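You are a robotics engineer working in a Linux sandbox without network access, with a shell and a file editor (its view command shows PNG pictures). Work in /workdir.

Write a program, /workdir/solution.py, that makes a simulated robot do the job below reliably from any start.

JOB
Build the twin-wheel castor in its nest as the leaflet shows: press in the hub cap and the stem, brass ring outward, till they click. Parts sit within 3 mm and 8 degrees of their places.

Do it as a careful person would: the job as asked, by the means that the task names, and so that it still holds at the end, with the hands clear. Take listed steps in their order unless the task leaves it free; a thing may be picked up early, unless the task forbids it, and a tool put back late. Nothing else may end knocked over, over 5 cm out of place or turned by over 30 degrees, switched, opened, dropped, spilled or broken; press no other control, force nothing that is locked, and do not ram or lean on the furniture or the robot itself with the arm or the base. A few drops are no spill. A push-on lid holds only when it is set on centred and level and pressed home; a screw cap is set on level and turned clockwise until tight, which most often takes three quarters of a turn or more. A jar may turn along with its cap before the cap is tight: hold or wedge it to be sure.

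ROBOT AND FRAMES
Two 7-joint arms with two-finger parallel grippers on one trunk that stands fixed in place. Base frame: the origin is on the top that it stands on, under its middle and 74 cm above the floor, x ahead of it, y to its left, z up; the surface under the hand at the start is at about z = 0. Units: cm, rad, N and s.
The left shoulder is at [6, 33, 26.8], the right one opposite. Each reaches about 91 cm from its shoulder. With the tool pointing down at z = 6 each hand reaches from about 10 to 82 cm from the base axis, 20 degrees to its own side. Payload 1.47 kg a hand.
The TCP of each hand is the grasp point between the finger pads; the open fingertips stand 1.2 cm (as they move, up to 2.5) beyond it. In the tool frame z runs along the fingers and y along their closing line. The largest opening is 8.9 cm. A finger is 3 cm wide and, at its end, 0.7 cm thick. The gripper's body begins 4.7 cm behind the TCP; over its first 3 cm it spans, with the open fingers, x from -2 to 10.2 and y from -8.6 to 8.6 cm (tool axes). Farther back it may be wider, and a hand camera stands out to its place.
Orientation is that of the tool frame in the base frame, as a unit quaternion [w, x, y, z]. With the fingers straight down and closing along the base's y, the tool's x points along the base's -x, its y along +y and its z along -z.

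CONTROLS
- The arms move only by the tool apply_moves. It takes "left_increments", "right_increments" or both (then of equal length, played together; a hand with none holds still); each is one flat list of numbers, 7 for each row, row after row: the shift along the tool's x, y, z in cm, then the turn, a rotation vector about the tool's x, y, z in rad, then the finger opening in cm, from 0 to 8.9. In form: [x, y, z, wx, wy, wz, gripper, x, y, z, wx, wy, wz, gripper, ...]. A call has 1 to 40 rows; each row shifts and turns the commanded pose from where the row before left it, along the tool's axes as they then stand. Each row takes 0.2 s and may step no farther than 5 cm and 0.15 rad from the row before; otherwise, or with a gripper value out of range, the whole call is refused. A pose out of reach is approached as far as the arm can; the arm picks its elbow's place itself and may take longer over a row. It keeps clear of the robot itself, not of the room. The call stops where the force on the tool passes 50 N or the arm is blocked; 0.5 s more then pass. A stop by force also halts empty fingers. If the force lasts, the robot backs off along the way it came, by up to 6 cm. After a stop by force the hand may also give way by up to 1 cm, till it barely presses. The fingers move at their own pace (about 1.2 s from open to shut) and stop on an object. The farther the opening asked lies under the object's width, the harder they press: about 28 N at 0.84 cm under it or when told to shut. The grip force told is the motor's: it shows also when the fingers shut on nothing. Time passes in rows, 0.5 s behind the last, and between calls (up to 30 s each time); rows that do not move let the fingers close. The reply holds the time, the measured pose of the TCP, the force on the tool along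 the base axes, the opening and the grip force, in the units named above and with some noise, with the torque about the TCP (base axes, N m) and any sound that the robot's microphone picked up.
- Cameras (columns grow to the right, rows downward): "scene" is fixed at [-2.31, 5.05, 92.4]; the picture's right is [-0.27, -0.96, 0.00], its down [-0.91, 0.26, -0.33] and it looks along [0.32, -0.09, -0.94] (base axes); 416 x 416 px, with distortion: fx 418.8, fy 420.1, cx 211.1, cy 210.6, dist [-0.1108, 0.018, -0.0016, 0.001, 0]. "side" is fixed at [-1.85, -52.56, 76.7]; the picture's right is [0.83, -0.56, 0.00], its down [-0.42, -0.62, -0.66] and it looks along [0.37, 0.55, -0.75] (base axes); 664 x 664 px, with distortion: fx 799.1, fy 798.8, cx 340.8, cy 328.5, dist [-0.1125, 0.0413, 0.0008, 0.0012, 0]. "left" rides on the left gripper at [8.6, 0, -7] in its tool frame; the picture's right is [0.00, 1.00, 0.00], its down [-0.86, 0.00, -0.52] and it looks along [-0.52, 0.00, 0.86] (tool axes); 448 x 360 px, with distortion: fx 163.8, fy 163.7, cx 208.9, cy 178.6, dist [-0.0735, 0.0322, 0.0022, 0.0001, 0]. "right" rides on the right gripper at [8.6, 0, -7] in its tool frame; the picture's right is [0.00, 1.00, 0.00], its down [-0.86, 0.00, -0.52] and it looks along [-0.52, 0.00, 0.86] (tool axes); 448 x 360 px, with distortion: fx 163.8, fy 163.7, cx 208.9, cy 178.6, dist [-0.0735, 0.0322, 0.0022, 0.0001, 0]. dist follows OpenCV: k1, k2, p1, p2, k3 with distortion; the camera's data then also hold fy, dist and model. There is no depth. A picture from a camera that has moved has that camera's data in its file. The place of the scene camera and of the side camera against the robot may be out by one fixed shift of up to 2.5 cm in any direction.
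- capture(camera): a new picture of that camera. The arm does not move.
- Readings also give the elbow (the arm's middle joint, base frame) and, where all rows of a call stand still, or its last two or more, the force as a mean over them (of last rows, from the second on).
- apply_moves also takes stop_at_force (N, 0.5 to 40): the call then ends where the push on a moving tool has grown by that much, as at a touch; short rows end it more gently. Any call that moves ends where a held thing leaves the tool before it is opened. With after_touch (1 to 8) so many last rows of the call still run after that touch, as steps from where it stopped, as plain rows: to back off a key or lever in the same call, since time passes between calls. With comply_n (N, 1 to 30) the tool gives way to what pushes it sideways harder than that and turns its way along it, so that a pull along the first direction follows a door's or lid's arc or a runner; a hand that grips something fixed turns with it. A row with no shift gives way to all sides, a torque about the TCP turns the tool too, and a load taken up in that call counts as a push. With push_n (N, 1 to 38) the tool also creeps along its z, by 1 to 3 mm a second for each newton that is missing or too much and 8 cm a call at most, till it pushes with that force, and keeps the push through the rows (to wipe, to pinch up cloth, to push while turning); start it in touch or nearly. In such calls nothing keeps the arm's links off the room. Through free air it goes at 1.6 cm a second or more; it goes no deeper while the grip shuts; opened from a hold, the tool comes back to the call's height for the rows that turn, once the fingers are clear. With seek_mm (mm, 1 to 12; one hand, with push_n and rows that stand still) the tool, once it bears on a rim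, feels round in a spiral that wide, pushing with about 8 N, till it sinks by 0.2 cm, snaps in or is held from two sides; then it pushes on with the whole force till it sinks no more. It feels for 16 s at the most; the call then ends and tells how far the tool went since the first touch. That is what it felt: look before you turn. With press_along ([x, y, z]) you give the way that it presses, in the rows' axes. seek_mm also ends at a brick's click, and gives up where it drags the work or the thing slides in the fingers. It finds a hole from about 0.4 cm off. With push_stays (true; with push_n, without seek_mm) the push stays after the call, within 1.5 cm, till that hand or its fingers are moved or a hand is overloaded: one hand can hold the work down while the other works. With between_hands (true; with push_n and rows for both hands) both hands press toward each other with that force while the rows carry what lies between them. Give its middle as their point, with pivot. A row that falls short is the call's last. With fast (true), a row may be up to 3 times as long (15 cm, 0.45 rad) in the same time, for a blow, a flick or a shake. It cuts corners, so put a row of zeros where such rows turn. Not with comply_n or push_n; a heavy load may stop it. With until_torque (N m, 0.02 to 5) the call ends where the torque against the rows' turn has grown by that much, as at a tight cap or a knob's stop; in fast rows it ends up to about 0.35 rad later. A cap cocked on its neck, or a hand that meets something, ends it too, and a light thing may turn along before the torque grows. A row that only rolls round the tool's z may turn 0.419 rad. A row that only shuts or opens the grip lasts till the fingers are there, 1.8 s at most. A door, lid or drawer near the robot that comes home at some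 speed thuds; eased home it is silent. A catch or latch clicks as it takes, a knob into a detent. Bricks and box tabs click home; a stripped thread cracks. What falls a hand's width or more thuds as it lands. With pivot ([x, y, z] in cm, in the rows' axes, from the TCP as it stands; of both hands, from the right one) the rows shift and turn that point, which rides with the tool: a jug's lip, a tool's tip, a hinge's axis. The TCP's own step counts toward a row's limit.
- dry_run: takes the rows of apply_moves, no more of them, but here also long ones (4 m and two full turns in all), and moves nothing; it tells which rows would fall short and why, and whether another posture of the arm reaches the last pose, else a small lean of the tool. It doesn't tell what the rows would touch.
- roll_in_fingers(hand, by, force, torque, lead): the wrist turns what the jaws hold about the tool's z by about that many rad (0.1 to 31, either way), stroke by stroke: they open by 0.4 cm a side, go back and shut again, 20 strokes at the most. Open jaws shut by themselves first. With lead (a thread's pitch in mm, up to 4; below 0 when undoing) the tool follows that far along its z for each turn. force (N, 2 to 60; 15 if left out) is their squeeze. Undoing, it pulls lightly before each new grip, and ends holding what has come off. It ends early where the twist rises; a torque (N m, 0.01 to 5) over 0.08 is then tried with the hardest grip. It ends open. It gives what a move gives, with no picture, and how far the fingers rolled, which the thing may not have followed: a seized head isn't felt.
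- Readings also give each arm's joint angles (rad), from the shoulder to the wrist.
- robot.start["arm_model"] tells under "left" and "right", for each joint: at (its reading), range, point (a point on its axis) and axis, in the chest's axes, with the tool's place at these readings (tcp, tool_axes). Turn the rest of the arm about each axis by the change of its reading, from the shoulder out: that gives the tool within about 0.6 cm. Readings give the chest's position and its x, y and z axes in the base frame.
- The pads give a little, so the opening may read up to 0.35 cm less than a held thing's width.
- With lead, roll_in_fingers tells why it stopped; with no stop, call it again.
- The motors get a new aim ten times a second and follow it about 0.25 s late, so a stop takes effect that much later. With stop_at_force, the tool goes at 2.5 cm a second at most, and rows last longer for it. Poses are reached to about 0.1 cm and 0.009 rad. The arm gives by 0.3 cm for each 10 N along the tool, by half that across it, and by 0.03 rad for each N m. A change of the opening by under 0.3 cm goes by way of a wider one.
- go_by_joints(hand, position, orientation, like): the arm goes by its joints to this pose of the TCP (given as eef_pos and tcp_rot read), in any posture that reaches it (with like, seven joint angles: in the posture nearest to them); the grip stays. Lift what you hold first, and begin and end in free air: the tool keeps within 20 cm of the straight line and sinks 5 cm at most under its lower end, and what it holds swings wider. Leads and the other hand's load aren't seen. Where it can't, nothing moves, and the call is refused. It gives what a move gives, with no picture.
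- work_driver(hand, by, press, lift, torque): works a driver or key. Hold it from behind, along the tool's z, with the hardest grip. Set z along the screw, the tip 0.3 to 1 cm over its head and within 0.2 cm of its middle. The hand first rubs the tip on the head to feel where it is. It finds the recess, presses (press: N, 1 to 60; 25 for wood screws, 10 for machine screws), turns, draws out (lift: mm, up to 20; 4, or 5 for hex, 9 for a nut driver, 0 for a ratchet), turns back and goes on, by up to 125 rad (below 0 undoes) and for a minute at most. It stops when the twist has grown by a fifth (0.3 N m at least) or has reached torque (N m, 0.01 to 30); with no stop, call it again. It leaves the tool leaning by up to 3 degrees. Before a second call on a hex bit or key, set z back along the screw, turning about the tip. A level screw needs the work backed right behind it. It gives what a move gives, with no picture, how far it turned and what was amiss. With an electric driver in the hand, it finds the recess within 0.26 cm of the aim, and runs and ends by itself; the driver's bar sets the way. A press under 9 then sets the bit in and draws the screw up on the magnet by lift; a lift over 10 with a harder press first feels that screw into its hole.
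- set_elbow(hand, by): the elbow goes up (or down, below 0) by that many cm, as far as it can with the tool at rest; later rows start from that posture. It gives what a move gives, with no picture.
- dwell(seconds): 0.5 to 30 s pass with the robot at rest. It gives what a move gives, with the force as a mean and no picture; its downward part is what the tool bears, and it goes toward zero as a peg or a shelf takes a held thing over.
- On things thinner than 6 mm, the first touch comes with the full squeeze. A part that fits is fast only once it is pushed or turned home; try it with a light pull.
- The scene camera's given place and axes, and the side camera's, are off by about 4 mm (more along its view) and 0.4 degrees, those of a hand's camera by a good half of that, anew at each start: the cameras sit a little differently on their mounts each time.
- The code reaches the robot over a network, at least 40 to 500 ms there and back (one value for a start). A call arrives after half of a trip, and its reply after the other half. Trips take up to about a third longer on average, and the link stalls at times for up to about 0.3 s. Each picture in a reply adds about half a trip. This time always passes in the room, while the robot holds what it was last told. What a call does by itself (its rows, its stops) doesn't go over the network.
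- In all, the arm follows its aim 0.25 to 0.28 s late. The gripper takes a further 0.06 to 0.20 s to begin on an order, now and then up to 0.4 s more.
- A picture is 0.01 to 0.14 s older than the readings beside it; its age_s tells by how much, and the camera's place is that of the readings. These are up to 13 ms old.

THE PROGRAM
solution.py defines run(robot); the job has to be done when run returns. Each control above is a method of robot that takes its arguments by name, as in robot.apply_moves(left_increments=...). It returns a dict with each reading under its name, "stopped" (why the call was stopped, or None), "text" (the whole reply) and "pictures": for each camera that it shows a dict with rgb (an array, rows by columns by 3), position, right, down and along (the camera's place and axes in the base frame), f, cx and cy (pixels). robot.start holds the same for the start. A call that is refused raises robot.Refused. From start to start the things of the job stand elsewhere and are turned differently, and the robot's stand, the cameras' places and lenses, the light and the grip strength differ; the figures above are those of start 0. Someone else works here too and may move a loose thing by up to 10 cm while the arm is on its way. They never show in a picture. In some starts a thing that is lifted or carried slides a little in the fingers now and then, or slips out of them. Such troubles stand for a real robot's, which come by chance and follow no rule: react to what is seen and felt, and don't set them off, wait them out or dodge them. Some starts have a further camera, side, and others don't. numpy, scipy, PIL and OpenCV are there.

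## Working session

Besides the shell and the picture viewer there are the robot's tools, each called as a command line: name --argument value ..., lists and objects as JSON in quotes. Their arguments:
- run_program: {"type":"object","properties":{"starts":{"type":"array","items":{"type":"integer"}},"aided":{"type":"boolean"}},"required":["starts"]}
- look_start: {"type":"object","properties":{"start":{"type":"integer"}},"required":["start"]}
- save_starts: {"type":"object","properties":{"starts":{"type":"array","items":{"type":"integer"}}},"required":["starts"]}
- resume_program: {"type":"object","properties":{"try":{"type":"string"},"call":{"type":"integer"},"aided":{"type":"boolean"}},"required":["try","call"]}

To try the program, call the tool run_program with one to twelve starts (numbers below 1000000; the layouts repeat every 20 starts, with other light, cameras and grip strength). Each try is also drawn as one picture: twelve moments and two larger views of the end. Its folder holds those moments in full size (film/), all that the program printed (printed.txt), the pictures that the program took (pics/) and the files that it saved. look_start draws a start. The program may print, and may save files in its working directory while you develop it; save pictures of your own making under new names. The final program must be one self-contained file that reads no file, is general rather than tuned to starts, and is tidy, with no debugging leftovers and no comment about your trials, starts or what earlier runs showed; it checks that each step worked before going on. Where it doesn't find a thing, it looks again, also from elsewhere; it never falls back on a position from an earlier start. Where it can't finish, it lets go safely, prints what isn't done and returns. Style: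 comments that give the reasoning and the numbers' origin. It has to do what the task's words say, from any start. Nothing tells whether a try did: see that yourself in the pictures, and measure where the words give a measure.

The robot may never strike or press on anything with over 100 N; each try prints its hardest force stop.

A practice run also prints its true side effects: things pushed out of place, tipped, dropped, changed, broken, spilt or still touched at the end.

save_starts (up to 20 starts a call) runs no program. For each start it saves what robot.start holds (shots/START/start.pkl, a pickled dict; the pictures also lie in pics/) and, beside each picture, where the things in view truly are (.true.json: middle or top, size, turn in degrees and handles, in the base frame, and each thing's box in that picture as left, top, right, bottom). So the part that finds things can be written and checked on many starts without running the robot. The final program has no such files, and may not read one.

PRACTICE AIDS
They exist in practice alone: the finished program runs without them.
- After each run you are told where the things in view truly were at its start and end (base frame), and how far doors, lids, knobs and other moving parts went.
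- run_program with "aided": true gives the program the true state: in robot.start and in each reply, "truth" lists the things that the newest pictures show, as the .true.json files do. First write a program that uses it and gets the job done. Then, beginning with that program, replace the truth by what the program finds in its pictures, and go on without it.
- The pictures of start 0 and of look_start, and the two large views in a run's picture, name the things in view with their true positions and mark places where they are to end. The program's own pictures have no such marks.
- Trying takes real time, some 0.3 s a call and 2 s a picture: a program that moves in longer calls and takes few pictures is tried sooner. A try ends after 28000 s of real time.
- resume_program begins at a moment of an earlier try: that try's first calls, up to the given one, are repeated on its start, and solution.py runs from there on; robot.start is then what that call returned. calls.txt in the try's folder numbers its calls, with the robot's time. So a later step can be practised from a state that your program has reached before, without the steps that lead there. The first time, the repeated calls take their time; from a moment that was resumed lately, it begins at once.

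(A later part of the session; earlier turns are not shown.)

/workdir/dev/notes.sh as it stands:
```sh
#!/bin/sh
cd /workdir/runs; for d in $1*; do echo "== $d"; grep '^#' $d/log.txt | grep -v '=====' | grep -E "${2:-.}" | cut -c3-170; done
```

run_program --starts '[3,6,9,15]' --aided true

```text
start 3: the simulator could not run this start; take another

start 6: the simulator could not run this start; take another

start 9: the simulator could not run this start; take another

start 15: the program ran to its end; ended at 423 s after 266 calls; force stops 0; side effects: none; picture: runs/024_start15/film.png
truly, at the start (base frame, cm): axle pin middle [10.2, 11.9, 3.0], turned -68.0 degrees; tyred wheel middle [25.3, 5.5, 0.8], turned -90.0 degrees; tyred wheel middle [15.5, -8.3, 0.8], turned 99.0 degrees; castor fork middle [24.3, 17.5, 0.9], turned 151.0 degrees; hub cap middle [22.7, -6.6, 0.6], turned -80.0 degrees; castor stem middle [29.3, -7.5, 0.7], turned -34.0 degrees; leaflet middle [53.8, -9.2, 13.3], turned -77.0 degrees
truly, at the end (base frame, cm): axle pin middle [33.0, 2.1, 3.7], turned -82.0 degrees; tyred wheel middle [33.0, 2.1, 2.0], turned -179.0 degrees; tyred wheel middle [33.0, 2.0, 5.3], turned 115.0 degrees; castor fork middle [33.5, 0.9, 3.6], turned 94.0 degrees; hub cap middle [33.0, 2.1, 6.7], turned -33.0 degrees; castor stem middle [34.7, -2.6, 3.6], turned 0.0 degrees
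Step 3: the fingers shut at 0.0 cm, not on the fork.
The castor is built.
```

```bash
cd /workdir; ls runs | tail -5; ls runs/024_start*; dev/notes.sh 024 'took|TROUBLE|hop [1-9]|snap|calib'
```

```text
023_start8
024_start15
024_start3
024_start6
024_start9
runs/024_start15:
calls.txt
film
film.png
log.txt
pics
printed.txt
solution.py
views.pkl

runs/024_start3:
log.txt
pics
printed.txt
solution.py
views.pkl

runs/024_start6:
log.txt
pics
printed.txt
solution.py
views.pkl

runs/024_start9:
log.txt
pics
printed.txt
solution.py
== 024_start15
calibrated right [32.97  1.99] -0.0064 21
calibrated left [32.99  2.  ] -0.0038 20
took axle pin left yaw 105 lean 0.0 open 0.0 x -0.04 near-far [-0.02  0.03] q 0.69 w 0.84
took wheel left yaw 180 lean -0.0 open 0.0 x -0.08 near-far [-0.04 -0.06] q 0.37 w 4.99
TROUBLE the fingers shut at 0.0 cm, not on the fork
took fork left yaw 142 lean -0.0 open 0.0 x -0.3 near-far [-0.06  0.04] q 0.8 w 4.85
took wheel right yaw -105 lean 0.0 open 0.0 x -0.06 near-far [-0.08  0.  ] q 0.8 w 4.98
took hub cap right yaw -135 lean 0.0 open 0.0 x -0.02 near-far [-0.02  0.05] q 0.45 w 2.36
snap at 9.4 [0.08 0.1  6.11]
took stem right yaw -124 lean 0.0 open 0.0 x 1.92 near-far [-0.01  0.13] q 0.79 w 1.06
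snap at 3.3 [ 1.8  -4.48  2.99]
== 024_start3
calibrated right [32.99  2.  ] -0.0063 20
calibrated left [32.99  1.98] -0.0014 21
took axle pin left yaw 120 lean 0.01 open 0.0 x -0.03 near-far [-0.01 -0.03] q 0.94 w 0.81
TROUBLE the fingers shut at 0.0 cm, not on the wheel
took wheel right yaw 0 lean -0.0 open 0.0 x -0.06 near-far [-0.02  0.01] q 0.49 w 4.9
took fork left yaw 79 lean -0.0 open 0.0 x -0.34 near-far [-0.16 -0.02] q 0.81 w 4.85
took wheel left yaw 90 lean -0.0 open 0.0 x -0.06 near-far [-0.07 -0.03] q 0.61 w 4.95
took hub cap right yaw -105 lean 0.0 open 0.0 x -0.07 near-far [-0.15  0.06] q 0.51 w 2.45
snap at 8.8 [-0.01  0.09  6.11]
TROUBLE there was no room to take the stem
took stem right yaw -147 lean 0.0 open 0.0 x 1.91 near-far [0.04 0.04] q 0.78 w 1.08
snap at 4.7 [ 1.78 -4.46  3.02]
== 024_start6
calibrated right [33.   11.99] -0.0047 23
calibrated left [33.01 12.  ] -0.002 21
took axle pin left yaw 105 lean 0.0 open 0.0 x 0.06 near-far [-0.02  0.02] q 0.76 w 0.82
took wheel left yaw 180 lean 0.0 open 0.0 x 0.02 near-far [-0.05  0.01] q 0.37 w 5.01
took fork left yaw 118 lean -0.0 open 0.0 x -0.32 near-far [-0.02  0.05] q 0.81 w 4.88
took wheel right yaw -120 lean -0.0 open 0.0 x 0.03 near-far [-0.03  0.01] q 0.82 w 4.94
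took hub cap left yaw 90 lean -0.0 open 0.0 x -0.92 near-far [ 0.03 -0.05] q 0.36 w 2.35
snap at 8.4 [ 0.03 -0.03  6.08]
took stem right yaw -66 lean -0.0 open 0.0 x 1.94 near-far [ 0.07 -0.06] q 0.81 w 1.08
hop 1 [ 0.03 -0.5   0.08] [ 0.7 -1.3 -0.2] False
snap at 4.4 [ 1.8  -4.44  3.01]
== 024_start9
calibrated right [32.99  1.98] -0.0 21
calibrated left [32.99  1.99] 0.0008 21
took axle pin left yaw 120 lean 0.0 open 0.0 x -0.03 near-far [0.04 0.  ] q 0.76 w 0.8
TROUBLE the wheel isn't where it was seen
took wheel left yaw 150 lean -0.0 open 0.0 x 0.03 near-far [-0.04 -0.  ] q 0.66 w 4.95
took fork left yaw 131 lean -0.0 open 0.0 x -0.23 near-far [-0.01 -0.01] q 0.72 w 4.83
took wheel right yaw -105 lean 0.0 open 0.0 x -0.04 near-far [-0.05 -0.03] q 0.74 w 5.0
took hub cap right yaw -165 lean -0.0 open 0.0 x -0.03 near-far [-0.12  0.02] q 0.44 w 2.39
TROUBLE the hub cap has slid in the fingers
took hub cap right yaw -105 lean -0.0 open 0.0 x 0.07 near-far [ 0.13 -0.11] q 0.43 w 2.36
snap at 11.9 [0.06 0.06 6.11]
took stem right yaw -122 lean -0.0 open 0.0 x 1.95 near-far [0.17 0.04] q 0.69 w 1.1
```

run_program --starts '[3,6,9]' --aided true

```text
start 3: the program ran to its end; ended at 427 s after 285 calls; force stops 0; side effects: none; picture: runs/025_start3/film.png
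truly, at the start (base frame, cm): axle pin middle [20.7, 18.6, 3.0], turned 61.0 degrees; tyred wheel middle [41.0, 4.7, 0.8], turned 147.0 degrees; tyred wheel middle [21.5, 6.8, 0.8], turned -139.0 degrees; castor fork middle [38.7, 22.2, 0.9], turned 74.0 degrees; hub cap middle [38.9, -16.0, 0.6], turned 51.0 degrees; castor stem middle [37.4, -6.3, 0.7], turned -43.0 degrees; leaflet middle [56.3, 11.9, 13.3], turned -91.0 degrees
truly, at the end (base frame, cm): axle pin middle [33.0, 2.1, 3.7], turned 31.0 degrees; tyred wheel middle [33.0, 2.1, 5.3], turned -140.0 degrees; tyred wheel middle [33.0, 2.1, 2.0], turned -153.0 degrees; castor fork middle [33.5, 0.9, 3.6], turned 96.0 degrees; hub cap middle [33.0, 2.1, 6.7], turned 66.0 degrees; castor stem middle [34.7, -2.6, 3.6], turned -1.0 degrees
Step 4: the fingers met something beside the wheel.
Step 6: there was no room to take the stem.
The castor is built.

start 6: the program ran to its end; ended at 500 s after 292 calls; force stops 0; side effects: none; picture: runs/025_start6/film.png
truly, at the start (base frame, cm): axle pin middle [19.3, 11.6, 3.0], turned -122.0 degrees; tyred wheel middle [25.8, 15.5, 0.8], turned -2.0 degrees; tyred wheel middle [23.3, -4.6, 0.8], turned -89.0 degrees; castor fork middle [24.6, 30.6, 0.9], turned 110.0 degrees; hub cap middle [36.5, 3.8, 0.6], turned -60.0 degrees; castor stem middle [35.5, -4.5, 0.7], turned 24.0 degrees; leaflet middle [58.0, 7.6, 13.3], turned -78.0 degrees
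truly, at the end (base frame, cm): axle pin middle [33.0, 12.1, 3.7], turned -140.0 degrees; tyred wheel middle [33.0, 12.0, 2.0], turned -94.0 degrees; tyred wheel middle [33.0, 12.1, 5.3], turned -58.0 degrees; castor fork middle [33.5, 10.9, 3.6], turned 97.0 degrees; hub cap middle [33.0, 12.1, 6.7], turned -63.0 degrees; castor stem middle [34.7, 7.4, 3.6], turned 0.0 degrees
The castor is built.

start 9: the program ran to its end; ended at 831 s after 485 calls; force stops 0; side effects: none; picture: runs/025_start9/film.png
truly, at the start (base frame, cm): axle pin middle [23.7, 5.3, 3.0], turned -81.0 degrees; tyred wheel middle [19.0, 19.9, 0.8], turned 21.0 degrees; tyred wheel middle [25.2, -3.0, 0.8], turned -131.0 degrees; castor fork middle [28.5, 22.3, 0.9], turned 135.0 degrees; hub cap middle [35.4, -26.3, 0.6], turned 81.0 degrees; castor stem middle [25.8, -15.3, 0.7], turned -32.0 degrees; leaflet middle [53.6, -2.4, 13.3], turned -74.0 degrees
truly, at the end (base frame, cm): axle pin middle [33.0, 2.1, 3.7], turned -112.0 degrees; tyred wheel middle [33.0, 2.1, 5.3], turned 10.0 degrees; tyred wheel middle [33.0, 2.0, 2.0], turned 139.0 degrees; castor fork middle [33.4, 0.9, 3.6], turned 96.0 degrees; hub cap middle [33.0, 2.0, 6.7], turned 110.0 degrees; castor stem middle [34.7, -2.6, 3.6], turned 0.0 degrees
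Step 3: the fork slipped out of the fingers.
Step 3: the fork slipped out of the fingers.
Step 6: the stem slipped out of the fingers.
The castor is built.
```

run_program --starts '[0,1,2,4,5,7,8,10]' --aided true

```text
start 0: the program ran to its end; ended at 382 s after 280 calls; force stops 0; side effects: none; picture: runs/026_start0/film.png
truly, at the start (base frame, cm): axle pin middle [21.0, 4.9, 3.0], turned -33.0 degrees; tyred wheel middle [34.5, 5.7, 0.8], turned 59.0 degrees; tyred wheel middle [35.1, -17.9, 0.8], turned 167.0 degrees; castor fork middle [32.5, 16.7, 0.9], turned 112.0 degrees; hub cap middle [30.0, -29.6, 0.6], turned 143.0 degrees; castor stem middle [28.6, -24.1, 0.7], turned 3.0 degrees; leaflet middle [60.0, 1.8, 13.3], turned -85.0 degrees
truly, at the end (base frame, cm): axle pin middle [33.0, -2.9, 3.7], turned -63.0 degrees; tyred wheel middle [33.0, -2.9, 2.0], turned 59.0 degrees; tyred wheel middle [33.0, -3.0, 5.3], turned -177.0 degrees; castor fork middle [33.5, -4.1, 3.6], turned 97.0 degrees; hub cap middle [33.0, -2.9, 6.7], turned 158.0 degrees; castor stem middle [34.8, -7.6, 3.6], turned 1.0 degrees
The castor is built.

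start 1: the program ran to its end; ended at 377 s after 263 calls; force stops 0; side effects: none; picture: runs/026_start1/film.png
truly, at the start (base frame, cm): axle pin middle [18.2, 15.8, 3.0], turned 61.0 degrees; tyred wheel middle [42.4, 27.2, 0.8], turned 153.0 degrees; tyred wheel middle [24.2, -8.8, 0.8], turned -25.0 degrees; castor fork middle [33.0, 38.6, 0.9], turned 87.0 degrees; hub cap middle [31.5, 20.7, 0.6], turned -150.0 degrees; castor stem middle [33.9, -6.4, 0.7], turned -12.0 degrees; leaflet middle [58.7, 13.0, 13.3], turned -92.0 degrees
truly, at the end (base frame, cm): axle pin middle [33.0, 12.1, 3.7], turned 33.0 degrees; tyred wheel middle [33.0, 12.1, 2.0], turned 108.0 degrees; tyred wheel middle [33.0, 12.1, 5.3], turned 6.0 degrees; castor fork middle [33.5, 10.9, 3.6], turned 95.0 degrees; hub cap middle [33.0, 12.1, 6.7], turned -152.0 degrees; castor stem middle [34.7, 7.4, 3.6], turned 0.0 degrees
The castor is built.

start 2: the program ran to its end; ended at 986 s after 843 calls; force stops 0; side effects: none; picture: runs/026_start2/film.png
truly, at the start (base frame, cm): axle pin middle [16.7, 4.3, 3.0], turned 138.0 degrees; tyred wheel middle [33.8, 18.2, 0.8], turned 133.0 degrees; tyred wheel middle [10.5, -9.8, 0.8], turned -178.0 degrees; castor fork middle [17.0, 17.7, 0.9], turned 117.0 degrees; hub cap middle [21.6, -13.7, 0.6], turned 59.0 degrees; castor stem middle [10.0, -18.5, 0.7], turned -33.0 degrees; leaflet middle [49.8, -8.5, 13.3], turned -87.0 degrees
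truly, at the end (base frame, cm): axle pin middle [23.0, -3.0, 3.7], turned 111.0 degrees; tyred wheel middle [23.0, -3.0, 2.0], turned 45.0 degrees; tyred wheel middle [23.0, -3.0, 5.3], turned -163.0 degrees; castor fork middle [23.5, -4.2, 3.7], turned 130.0 degrees; hub cap middle [23.0, -3.0, 6.7], turned 59.0 degrees; castor stem middle [21.4, -24.3, 0.7], turned -59.0 degrees; armrest sleeve middle [36.4, 87.5, 8.1], turned -87.0 degrees; swivel disc middle [24.9, 87.8, 0.4], turned -87.0 degrees
Step 6: there was no room to take the stem.
Step 6: there was no room to take the stem.
Step 6: there was no room to take the stem.
Step 6: there was no room to take the stem.
Step 6: there was no room to take the stem.
Step 6: there was no room to take the stem.
Step 6: there was no room to take the stem.
Step 6: there was no room to take the stem.
Not put in: stem.

start 4: the program ran to its end; ended at 741 s after 374 calls; force stops 0; side effects: none; picture: runs/026_start4/film.png
truly, at the start (base frame, cm): axle pin middle [21.1, -4.3, 3.0], turned 140.0 degrees; tyred wheel middle [19.8, 11.4, 0.8], turned -20.0 degrees; tyred wheel middle [38.6, 11.8, 0.8], turned 124.0 degrees; castor fork middle [31.9, 27.9, 0.9], turned 109.0 degrees; hub cap middle [22.1, -24.2, 0.6], turned -29.0 degrees; castor stem middle [26.9, -17.0, 0.7], turned 22.0 degrees; leaflet middle [55.0, -1.4, 13.3], turned -85.0 degrees
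truly, at the end (base frame, cm): axle pin middle [32.9, 2.1, 3.7], turned 153.0 degrees; tyred wheel middle [32.9, 2.0, 5.3], turned -94.0 degrees; tyred wheel middle [32.9, 2.1, 2.0], turned -30.0 degrees; castor fork middle [33.4, 0.9, 3.6], turned 98.0 degrees; hub cap middle [32.9, 2.1, 6.7], turned 15.0 degrees; castor stem middle [34.7, -2.6, 3.6], turned 0.0 degrees
Step 2: the wheel has slid in the fingers.
Step 2: the left hand didn't get where it was sent.
Step 2: the wheel slipped out of the fingers.
The castor is built.

start 5: the program ran to its end; ended at 589 s after 389 calls; force stops 0; side effects: none; picture: runs/026_start5/film.png
truly, at the start (base frame, cm): axle pin middle [41.7, 11.9, 3.0], turned -123.0 degrees; tyred wheel middle [20.4, 18.6, 0.8], turned -86.0 degrees; tyred wheel middle [32.6, -33.6, 0.8], turned -11.0 degrees; castor fork middle [34.5, 21.0, 0.9], turned 95.0 degrees; hub cap middle [42.4, -12.9, 0.6], turned 178.0 degrees; castor stem middle [23.3, -18.0, 0.7], turned -20.0 degrees; leaflet middle [55.6, 8.0, 13.3], turned -90.0 degrees
truly, at the end (base frame, cm): axle pin middle [33.0, -2.9, 3.7], turned -168.0 degrees; tyred wheel middle [33.0, -2.9, 5.3], turned -128.0 degrees; tyred wheel middle [33.0, -2.9, 2.0], turned 39.0 degrees; castor fork middle [33.5, -4.1, 3.6], turned 99.0 degrees; hub cap middle [33.0, -2.9, 6.7], turned 101.0 degrees; castor stem middle [34.8, -7.5, 3.6], turned 1.0 degrees
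Step 2: the fingers met something beside the wheel.
Step 3: the fork slipped out of the fingers.
The castor is built.

start 7: the program ran to its end; ended at 1651 s after 852 calls; force stops 1, the hardest at 51 N; side effects: none; picture: runs/026_start7/film.png
truly, at the start (base frame, cm): axle pin middle [18.6, 10.9, 3.0], turned 27.0 degrees; tyred wheel middle [23.6, 17.8, 0.8], turned 47.0 degrees; tyred wheel middle [22.2, -14.4, 0.8], turned 36.0 degrees; castor fork middle [19.2, 31.0, 0.9], turned 111.0 degrees; hub cap middle [11.6, 11.9, 0.6], turned -65.0 degrees; castor stem middle [27.6, -2.2, 0.7], turned 1.0 degrees; leaflet middle [50.0, -3.0, 13.3], turned -72.0 degrees
truly, at the end (base frame, cm): axle pin middle [28.0, 7.0, 3.7], turned 13.0 degrees; tyred wheel middle [28.0, 7.0, 2.0], turned 17.0 degrees; tyred wheel middle [22.2, -14.4, 0.8], turned 36.0 degrees; castor fork middle [18.9, 31.2, 0.9], turned 107.0 degrees; hub cap middle [11.6, 11.9, 0.6], turned -65.0 degrees; castor stem middle [27.6, -2.2, 0.7], turned 1.0 degrees
Step 3: the fork slipped out of the fingers.
Step 3: the fingers shut at 0.02 cm, not on the fork.
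Step 3: the fingers shut at 0.0 cm, not on the fork.
Step 3: the fingers shut at 0.0 cm, not on the fork.
Step 3: the fingers shut at 0.0 cm, not on the fork.
Step 3: the right hand didn't get where it was sent.
Step 3: the fingers shut at 0.0 cm, not on the fork.
Step 3: the fork isn't where it was seen.
Not put in: fork, wheel, hub cap, stem.

start 8: the program ran to its end; ended at 410 s after 285 calls; force stops 0; side effects: none; picture: runs/026_start8/film.png
truly, at the start (base frame, cm): axle pin middle [36.2, 10.8, 3.0], turned -118.0 degrees; tyred wheel middle [26.1, -7.6, 0.8], turned 25.0 degrees; tyred wheel middle [26.7, -17.8, 0.8], turned -83.0 degrees; castor fork middle [36.6, 21.6, 0.9], turned 135.0 degrees; hub cap middle [18.8, 0.0, 0.6], turned 49.0 degrees; castor stem middle [33.9, -9.9, 0.7], turned -2.0 degrees; leaflet middle [56.8, -4.5, 13.3], turned -88.0 degrees
truly, at the end (base frame, cm): axle pin middle [33.0, 2.1, 3.7], turned -169.0 degrees; tyred wheel middle [33.0, 2.1, 2.0], turned 38.0 degrees; tyred wheel middle [33.0, 2.0, 5.3], turned -72.0 degrees; castor fork middle [33.4, 0.9, 3.6], turned 96.0 degrees; hub cap middle [33.0, 2.1, 6.7], turned 16.0 degrees; castor stem middle [34.7, -2.6, 3.6], turned 0.0 degrees
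The castor is built.

start 10: the program ran to its end; ended at 382 s after 259 calls; force stops 0; side effects: none; picture: runs/026_start10/film.png
truly, at the start (base frame, cm): axle pin middle [40.7, 9.2, 3.0], turned 161.0 degrees; tyred wheel middle [42.8, -4.3, 0.8], turned -80.0 degrees; tyred wheel middle [15.8, -7.3, 0.8], turned -128.0 degrees; castor fork middle [29.5, 15.2, 0.9], turned 156.0 degrees; hub cap middle [41.7, -14.0, 0.6], turned 4.0 degrees; castor stem middle [32.8, -23.8, 0.7], turned -9.0 degrees; leaflet middle [59.7, -5.7, 13.3], turned -91.0 degrees
truly, at the end (base frame, cm): axle pin middle [33.0, -7.9, 3.7], turned 100.0 degrees; tyred wheel middle [33.0, -7.9, 2.0], turned -20.0 degrees; tyred wheel middle [33.0, -7.9, 5.3], turned -113.0 degrees; castor fork middle [33.5, -9.1, 3.6], turned 96.0 degrees; hub cap middle [33.0, -7.9, 6.7], turned 93.0 degrees; castor stem middle [34.7, -12.6, 3.6], turned -1.0 degrees
The castor is built.
```

```bash
cd /workdir; dev/notes.sh 026_start7 | tail -42; grep -B3 -A3 "STOP.*limit at" runs/026_start7/log.txt | cut -c1-420
```

```text
spots [[18.9, 31.6, 0.9], [18.5, 31.8, 0.8], [46.8, -48.8, 7.8], [62.0, -54.0, 3.6], [49.8, -54.8, 3.6]]
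stray fork v 70 3 q 0.36 [ 46.8 -61.1   9.6] tilt 86 true ([18.9, 31.2, 0.9], 90)
move away fork right lean -0.3 pitch 1.4 w 4.9
TROUBLE the fingers shut at 0.0 cm, not on the fork
seated fork [-0.03 -0.31] 0.25
seated fork [0.2  0.15] 0.29
seated fork [-0.14  0.19] 0.3
spots [[19.0, 31.7, 0.9], [18.8, 31.8, 0.8], [30.5, -41.5, 7.8], [30.5, -43.0, 7.1], [30.5, -44.8, 6.4]]
stray fork v 81 4 q -0.09 [ 35.5 -43.7  19.3] tilt 149 true ([18.9, 31.2, 0.9], 90)
spots [[19.0, 31.7, 0.9], [18.8, 31.5, 0.8], [50.0, -54.5, 3.6], [46.8, -48.8, 7.8], [62.0, -54.2, 3.6]]
stray fork v 89 3 q 0.29 [ 50.2 -64.8   7.7] tilt 75 true ([18.9, 31.2, 0.9], 90)
move away fork right lean -0.3 pitch 1.22 w 7.1
TROUBLE the fingers shut at 0.0 cm, not on the fork
seated fork [ 0.07 -0.23] 0.3
seated fork [-0.02  0.27] 0.17
seated fork [-0.17  0.23] 0.24
spots [[19.1, 31.7, 0.9], [18.8, 32.0, 0.8], [30.5, -45.0, 6.4], [30.5, -41.5, 7.8], [30.5, -43.2, 7.1]]
stray fork v 100 4 q 0.18 [ 31.8 -56.5  10.3] tilt 77 true ([18.9, 31.2, 0.9], 90)
spots [[19.1, 31.7, 0.9], [18.5, 31.8, 0.8], [62.0, -54.0, 3.6], [49.5, -54.8, 3.6], [46.8, -48.8, 7.8]]
stray fork v 108 3 q 0.26 [ 71.3 -60.4   3.3] tilt 121 true ([18.9, 31.2, 0.9], 90)
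move away fork right lean -0.6 pitch 1.95 w 7.3
TROUBLE the right hand didn't get where it was sent
seated fork [ 0.   -0.29] 0.24
seated fork [0.33 0.22] 0.2
seated fork [-0.13  0.18] 0.26
spots [[19.0, 31.7, 0.9], [19.0, 31.8, 0.8], [30.5, -41.5, 7.8], [30.5, -43.2, 7.1], [30.5, -45.0, 6.4]]
stray fork v 119 4 q -0.01 [ 35.2 -46.1  17.1] tilt 64 true ([18.9, 31.2, 0.9], 90)
spots [[19.0, 31.7, 0.9], [18.8, 31.5, 0.8], [46.0, -49.0, 7.8], [49.5, -54.8, 3.6], [62.0, -54.2, 3.6]]
stray fork v 127 3 q 0.33 [ 45.2 -60.7  11.3] tilt 21 true ([18.9, 31.2, 0.9], 90)
move away fork right lean 0.0 pitch 0.0 w 7.3
TROUBLE the fingers shut at 0.0 cm, not on the fork
seated fork [ 0.09 -0.17] 0.21
seated fork [0.23 0.2 ] 0.21
seated fork [-0.15  0.22] 0.29
spots [[19.0, 31.7, 0.9], [19.0, 31.8, 0.8], [30.2, -41.5, 7.8], [30.2, -43.2, 7.1], [30.2, -45.0, 6.4]]
stray fork v 138 4 q -0.03 [ 35.2 -45.8  17.5] tilt 62 true ([18.9, 31.2, 0.9], 90)
spots [[19.0, 31.7, 0.9], [18.5, 31.8, 0.8], [50.5, -54.5, 3.6], [46.5, -48.8, 7.8], [48.8, -54.8, 3.6]]
stray fork v 146 3 q 0.19 [ 49.8 -62.8   8.3] tilt 91 true ([18.9, 31.2, 0.9], 90)
spots [[18.9, 31.8, 0.9], [20.2, 28.0, 2.9], [55.0, -54.2, 2.2], [54.0, -52.5, 2.9], [63.0, -55.8, 1.5]]
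stray fork v 153 4 q 0.48 [18.9 31.2  0.7] tilt 4 true ([18.9, 31.2, 0.9], 90)
seated wheel [0.01 0.03] 0.88
TROUBLE the fork isn't where it was seen
624 dry_r r  9r d[-8.14, 8.2, 0.96] g8.9 | every row is in reach
# move away fork right lean -0.6 pitch 1.95 w 7.3
625 dry_r r  7r d[-4.75, 8.2, 5.91] g8.9 | every row is in reach
626 apply r  8r d[-4.75, 8.2, 5.91] g8.9 t1179.8 p[66.93, -56.95, 11.16] yaw-80.6 z[0.075, -0.328] F[-1.2, 0.2, -0.5] T[-0.04, -0.11, 0.06] w8.63 f0.2 j7 -1.37 STOP  the force on the tool passed its limit at 51 N (the reading
# TROUBLE the right hand didn't get where it was sent
627 apply r  3r d[0.0, 0.0, 0.0] g8.9 t1181.1 p[66.83, -57.07, 10.96] yaw-80.9 z[0.066, -0.329] F[-3.66, 0.21, 0.43] T[-0.02, -0.23, 0.09] w8.83 f0.1 j7 -1.37
628 apply r  3r d[0.0, 0.0, 0.0] g8.9 t1182.4 p[66.83, -57.07, 10.96] yaw-80.9 z[0.066, -0.329] F[-3.87, -0.21, 0.1] T[-0.02, -0.25, 0.08] w8.83 f0.1 j7 -1.37
```

View /workdir/runs/026_start7/film.png

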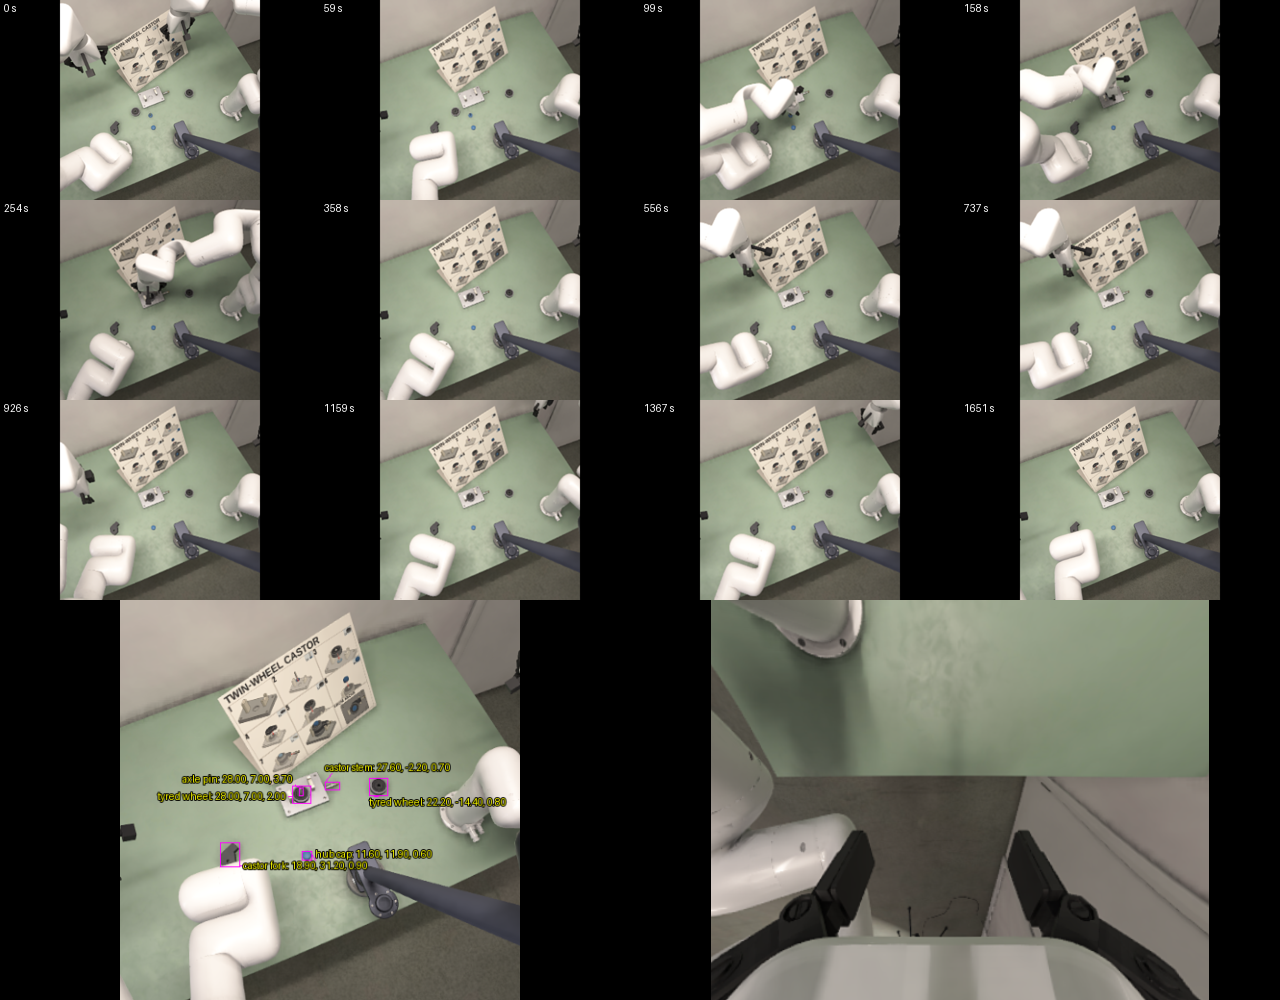

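```bash
cd /workdir; L=runs/026_start7/log.txt; grep -A22 -m1 '# spots' $L | cut -c1-250 | sed 's/right hand\|left hand//; s/ F\[.*j7/ j7/'; echo ...; tail -22 $L | cut -c1-330 | sed 's/ F\[.*j7/ j7/; s/; no clear.*//'; grep -m3 'took fork' $L
```

```text
# spots [[19.0, 31.7, 0.9], [18.8, 32.0, 0.8], [30.2, -43.0, 7.1], [30.2, -44.8, 6.4], [30.2, -41.5, 7.8]]
216 dry_r l  12r d[-25.52, -11.6, 4.95] g8.9 | every row is in reach
217 apply l  13r d[-25.58, -11.54, 4.95] g8.9 t296.1 p[21.95, 51.87, 25.1] yaw90.1 z[0.004, 0.001] j7 -1.17
218 dry_r r  19r d[-1.81, 9.94, 9.86] g8.9 | every row is in reach
219 apply r  21r d[-1.84, 9.96, 9.86] g8.9 t301.2 p[30.3, -42.84, 15.17] yaw31.6 z[-0.001, 0.002] j7 -3.03
220 dwell r  t302.4 p[30.28, -42.84, 15.16] yaw31.6 z[0.0, 0.0] j7 -3.03
221 captu r  | view 30
222 dry_r r  22r d[-0.11, 0.08, 0.02] g8.9 | every row is in reach
223 apply r  40r d[-0.11, 0.08, 0.02] g8.9 t311.9 p[30.25, -42.8, 15.16] yaw114.3 z[-0.006, -0.001] j7 1.31
224 dwell r  t313.1 p[30.26, -42.8, 15.17] yaw114.4 z[-0.006, -0.001] j7 1.31
225 captu r  | view 31
226 dry_r r  14r d[-0.04, 0.1, 0.02] g8.9 | every row is in reach
227 apply r  14r d[-0.04, 0.1, 0.02] g8.9 t317.3 p[30.23, -42.96, 15.11] yaw-159.7 z[0.003, 0.005] j7 0.02
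228 dwell r  t318.4 p[30.23, -42.95, 15.1] yaw-159.7 z[0.004, 0.003] j7 0.02
229 captu r  | view 32
230 dry_r r  14r d[-0.03, 0.0, 0.0] g8.9 | every row is in reach
231 apply r  14r d[-0.03, 0.0, 0.0] g8.9 t322.6 p[30.25, -42.96, 15.14] yaw-76.4 z[0.002, 0.003] j7 -1.29
232 dwell r  t323.8 p[30.25, -42.95, 15.13] yaw-76.5 z[0.002, 0.003] j7 -1.29
233 captu r  | view 33
# stray fork v 30 4 q 0.03 [ 30.4 -53.   11.3] tilt 106 true ([18.9, 31.2, 0.9], 90)
234 dry_r r  13r d[24.7, 16.93, -14.85] g8.9 | every row is in reach
235 apply r  17r d[24.68, 16.94, -14.85] g8.9 t341.4 p[37.98, -13.92, 30.01] yaw-63.6 z[0.001, -0.003] j7 -0.89
236 dwell r  t342.6 p[37.98, -13.95, 29.99] yaw-63.6 z[0.001, -0.003] j7 -0.89
...
834 captu l  | view 153
835 dry_r l  14r d[0.08, 0.03, -0.07] g8.9 | every row is in reach
836 apply l  17r d[0.08, 0.03, -0.07] g8.9 t1611.5 p[20.33, 28.04, 20.03] yaw117.6 z[-0.001, -0.002] j7 -0.10
837 dwell l  t1612.7 p[20.33, 28.04, 20.05] yaw117.6 z[-0.001, -0.002] j7 -0.10
838 captu l  | view 154
839 dry_r l  14r d[-0.05, 0.0, 0.01] g8.9 | every row is in reach
840 apply l  14r d[-0.05, 0.0, 0.01] g8.9 t1617.0 p[20.19, 27.94, 20.04] yaw-156.3 z[0.002, 0.002] j7 1.00
841 dwell l  t1618.2 p[20.19, 27.94, 20.04] yaw-156.3 z[0.002, 0.002] j7 1.00
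842 captu l  | view 155
843 dry_r l  14r d[0.04, 0.04, 0.01] g8.9 | every row is in reach
844 apply l  17r d[0.04, 0.04, 0.01] g8.9 t1623.8 p[20.23, 28.02, 19.94] yaw-73.3 z[-0.0, 0.003] j7 2.04
845 dwell l  t1624.9 p[20.23, 28.02, 19.97] yaw-73.3 z[0.003, 0.0] j7 2.04
846 captu l  | view 156
# stray fork v 153 4 q 0.48 [18.9 31.2  0.7] tilt 4 true ([18.9, 31.2, 0.9], 90)
847 dry_r l  29r d[1.88, 12.79, 7.98] g8.9 | every row is in reach
848 apply l  31r d[1.89, 12.82, 7.98] g8.9 t1644.0 p[28.15, 7.03, 12.16] yaw90.1 z[0.003, 0.0] j7 -0.69
849 dwell l  t1645.2 p[28.14, 7.04, 12.16] yaw90.1 z[0.003, 0.0] j7 -0.68
850 captu l  | view 157
# seated wheel [0.01 0.03] 0.88
# TROUBLE the fork isn't where it was seen
851 dry_r l  17r d[-45.0, 6.01, -12.94] g8.9 | every row is in reach
852 apply l  20r d[-45.0, 6.01, -12.94] g8.9 t1650.6 p[21.63, 52.11, 24.95] yaw90.2 z[0.004, -0.001] j7 -1.79
```

```bash
cd /workdir; L=runs/026_start2/log.txt; dev/notes.sh 026_start2 'move away|set down|TROUBLE|stray' | head -8; grep -A400 -m1 'set down' $L | grep dry_r | head -24 | cut -c1-210 | sed 's/; no clear.*//; s/right hand\|left hand//'; echo; grep -B3 "didn't get" runs/026_start4/log.txt | cut -c1-420
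```

```text
== 026_start2
stray wheel v 29 4 q 0.76 [10.5 -9.9  0.6] tilt 26 true ([10.5, -9.8, 0.8], 0)
move away stem right lean 0.0 pitch 0.0 w 1.1
set down [ 18.72727273 -21.2          0.        ] lean -0.0 z 2.7 low -0.01 False
TROUBLE there was no room to take the stem
move away stem right lean 0.0 pitch 0.0 w 1.1
set down [ 21.45454545 -24.16         0.        ] lean -0.0 z 2.72 low -0.01 True
TROUBLE there was no room to take the stem
317 dry_r r  7r d[-4.73, -0.01, 2.46] g3.1 |  would fall short: row 5, 6 (row 5: joint 2, 4 at its end (1 is at the shoulder); short by 1.9 cm and 0.0 rad; another posture of the arm reaches the last 
318 dry_r r  16r d[-4.74, 0.01, 2.45] g3.1 |  would fall short: row 14, 15 (row 14: joint 2, 4 at its end (1 is at the shoulder); short by 1.9 cm and 0.0 rad; another posture of the arm reaches the la
319 dry_r r  16r d[-4.74, 0.03, 2.45] g3.1 |  would fall short: row 14, 15 (row 14: joint 2, 4 at its end (1 is at the shoulder); short by 1.9 cm and 0.0 rad; another posture of the arm reaches the la
320 dry_r r  7r d[-4.73, -0.01, 2.46] g2.3 |  would fall short: row 5, 6 (row 5: joint 2, 4 at its end (1 is at the shoulder); short by 1.9 cm and 0.0 rad; another posture of the arm reaches the last 
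321 dry_r r  16r d[-4.74, 0.01, 2.45] g2.3 |  would fall short: row 14, 15 (row 14: joint 2, 4 at its end (1 is at the shoulder); short by 1.9 cm and 0.0 rad; another posture of the arm reaches the la
322 dry_r r  16r d[-4.74, 0.03, 2.45] g2.3 |  would fall short: row 14, 15 (row 14: joint 2, 4 at its end (1 is at the shoulder); short by 1.9 cm and 0.0 rad; another posture of the arm reaches the la
323 dry_r r  7r d[-4.73, -0.01, 2.46] g1.8 |  would fall short: row 5, 6 (row 5: joint 2, 4 at its end (1 is at the shoulder); short by 1.9 cm and 0.0 rad; another posture of the arm reaches the last 
324 dry_r r  16r d[-4.74, 0.01, 2.45] g1.8 |  would fall short: row 14, 15 (row 14: joint 2, 4 at its end (1 is at the shoulder); short by 1.9 cm and 0.0 rad; another posture of the arm reaches the la
325 dry_r r  16r d[-4.74, 0.03, 2.45] g1.8 |  would fall short: row 14, 15 (row 14: joint 2, 4 at its end (1 is at the shoulder); short by 1.9 cm and 0.0 rad; another posture of the arm reaches the la
326 dry_r r  4r d[-2.84, -0.01, 2.15] g8.9 | every row is in reach
330 dry_r r  7r d[-1.84, 0.03, 0.33] g3.1 |  would fall short: row 5, 6 (row 5: joint 2, 4 at its end (1 is at the shoulder); short by 1.9 cm and 0.0 rad; another posture of the arm reaches the last p
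331 dry_r r  17r d[-1.81, -0.16, 0.29] g3.1 |  would fall short: row 15, 16, 17 (row 15: joint 2, 4 at its end (1 is at the shoulder); short by 1.9 cm and 0.0 rad; another posture of the arm reaches t
332 dry_r r  17r d[-1.8, -0.27, 0.29] g3.1 |  would fall short: row 15, 16 (row 15: joint 2, 4 at its end (1 is at the shoulder); short by 1.8 cm and 0.0 rad; another posture of the arm reaches the la
333 dry_r r  7r d[-1.84, 0.03, 0.33] g2.3 |  would fall short: row 5, 6 (row 5: joint 2, 4 at its end (1 is at the shoulder); short by 1.9 cm and 0.0 rad; another posture of the arm reaches the last p
334 dry_r r  17r d[-1.81, -0.16, 0.29] g2.3 |  would fall short: row 15, 16, 17 (row 15: joint 2, 4 at its end (1 is at the shoulder); short by 1.9 cm and 0.0 rad; another posture of the arm reaches t
335 dry_r r  17r d[-1.8, -0.27, 0.29] g2.3 |  would fall short: row 15, 16 (row 15: joint 2, 4 at its end (1 is at the shoulder); short by 1.8 cm and 0.0 rad; another posture of the arm reaches the la
336 dry_r r  7r d[-1.84, 0.03, 0.33] g1.8 |  would fall short: row 5, 6 (row 5: joint 2, 4 at its end (1 is at the shoulder); short by 1.9 cm and 0.0 rad; another posture of the arm reaches the last p
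337 dry_r r  17r d[-1.81, -0.16, 0.29] g1.8 |  would fall short: row 15, 16, 17 (row 15: joint 2, 4 at its end (1 is at the shoulder); short by 1.9 cm and 0.0 rad; another posture of the arm reaches t
338 dry_r r  17r d[-1.8, -0.27, 0.29] g1.8 |  would fall short: row 15, 16 (row 15: joint 2, 4 at its end (1 is at the shoulder); short by 1.8 cm and 0.0 rad; another posture of the arm reaches the la
339 dry_r r  7r d[-1.84, 0.03, 0.33] g3.1 |  would fall short: row 5, 6 (row 5: joint 2, 4 at its end (1 is at the shoulder); short by 1.9 cm and 0.0 rad; another posture of the arm reaches the last p
340 dry_r r  17r d[-1.81, -0.16, 0.29] g3.1 |  would fall short: row 15, 16, 17 (row 15: joint 2, 4 at its end (1 is at the shoulder); short by 1.9 cm and 0.0 rad; another posture of the arm reaches t
341 dry_r r  17r d[-1.8, -0.27, 0.29] g3.1 |  would fall short: row 15, 16 (row 15: joint 2, 4 at its end (1 is at the shoulder); short by 1.8 cm and 0.0 rad; another posture of the arm reaches the la
342 dry_r r  7r d[-1.84, 0.03, 0.33] g2.3 |  would fall short: row 5, 6 (row 5: joint 2, 4 at its end (1 is at the shoulder); short by 1.9 cm and 0.0 rad; another posture of the arm reaches the last p
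343 dry_r r  17r d[-1.81, -0.16, 0.29] g2.3 |  would fall short: row 15, 16, 17 (row 15: joint 2, 4 at its end (1 is at the shoulder); short by 1.9 cm and 0.0 rad; another posture of the arm reaches t

# TROUBLE the wheel has slid in the fingers
111 dry_r l  18r d[-6.63, 6.67, -3.16] g0.0 | every row is in reach
112 apply l  16r d[-6.66, 6.66, 5.41] g0.0 t214.9 p[36.1, 12.0, 5.63] yaw71.0 z[-0.003, 0.0] F[0.0, 0.2, 0.1] T[-0.02, -0.02, -0.03] w1.36 f0.8 j7 -1.45 STOP  the held thing left the tool; the commanded pose is now the
# TROUBLE the left hand didn't get where it was sent
```

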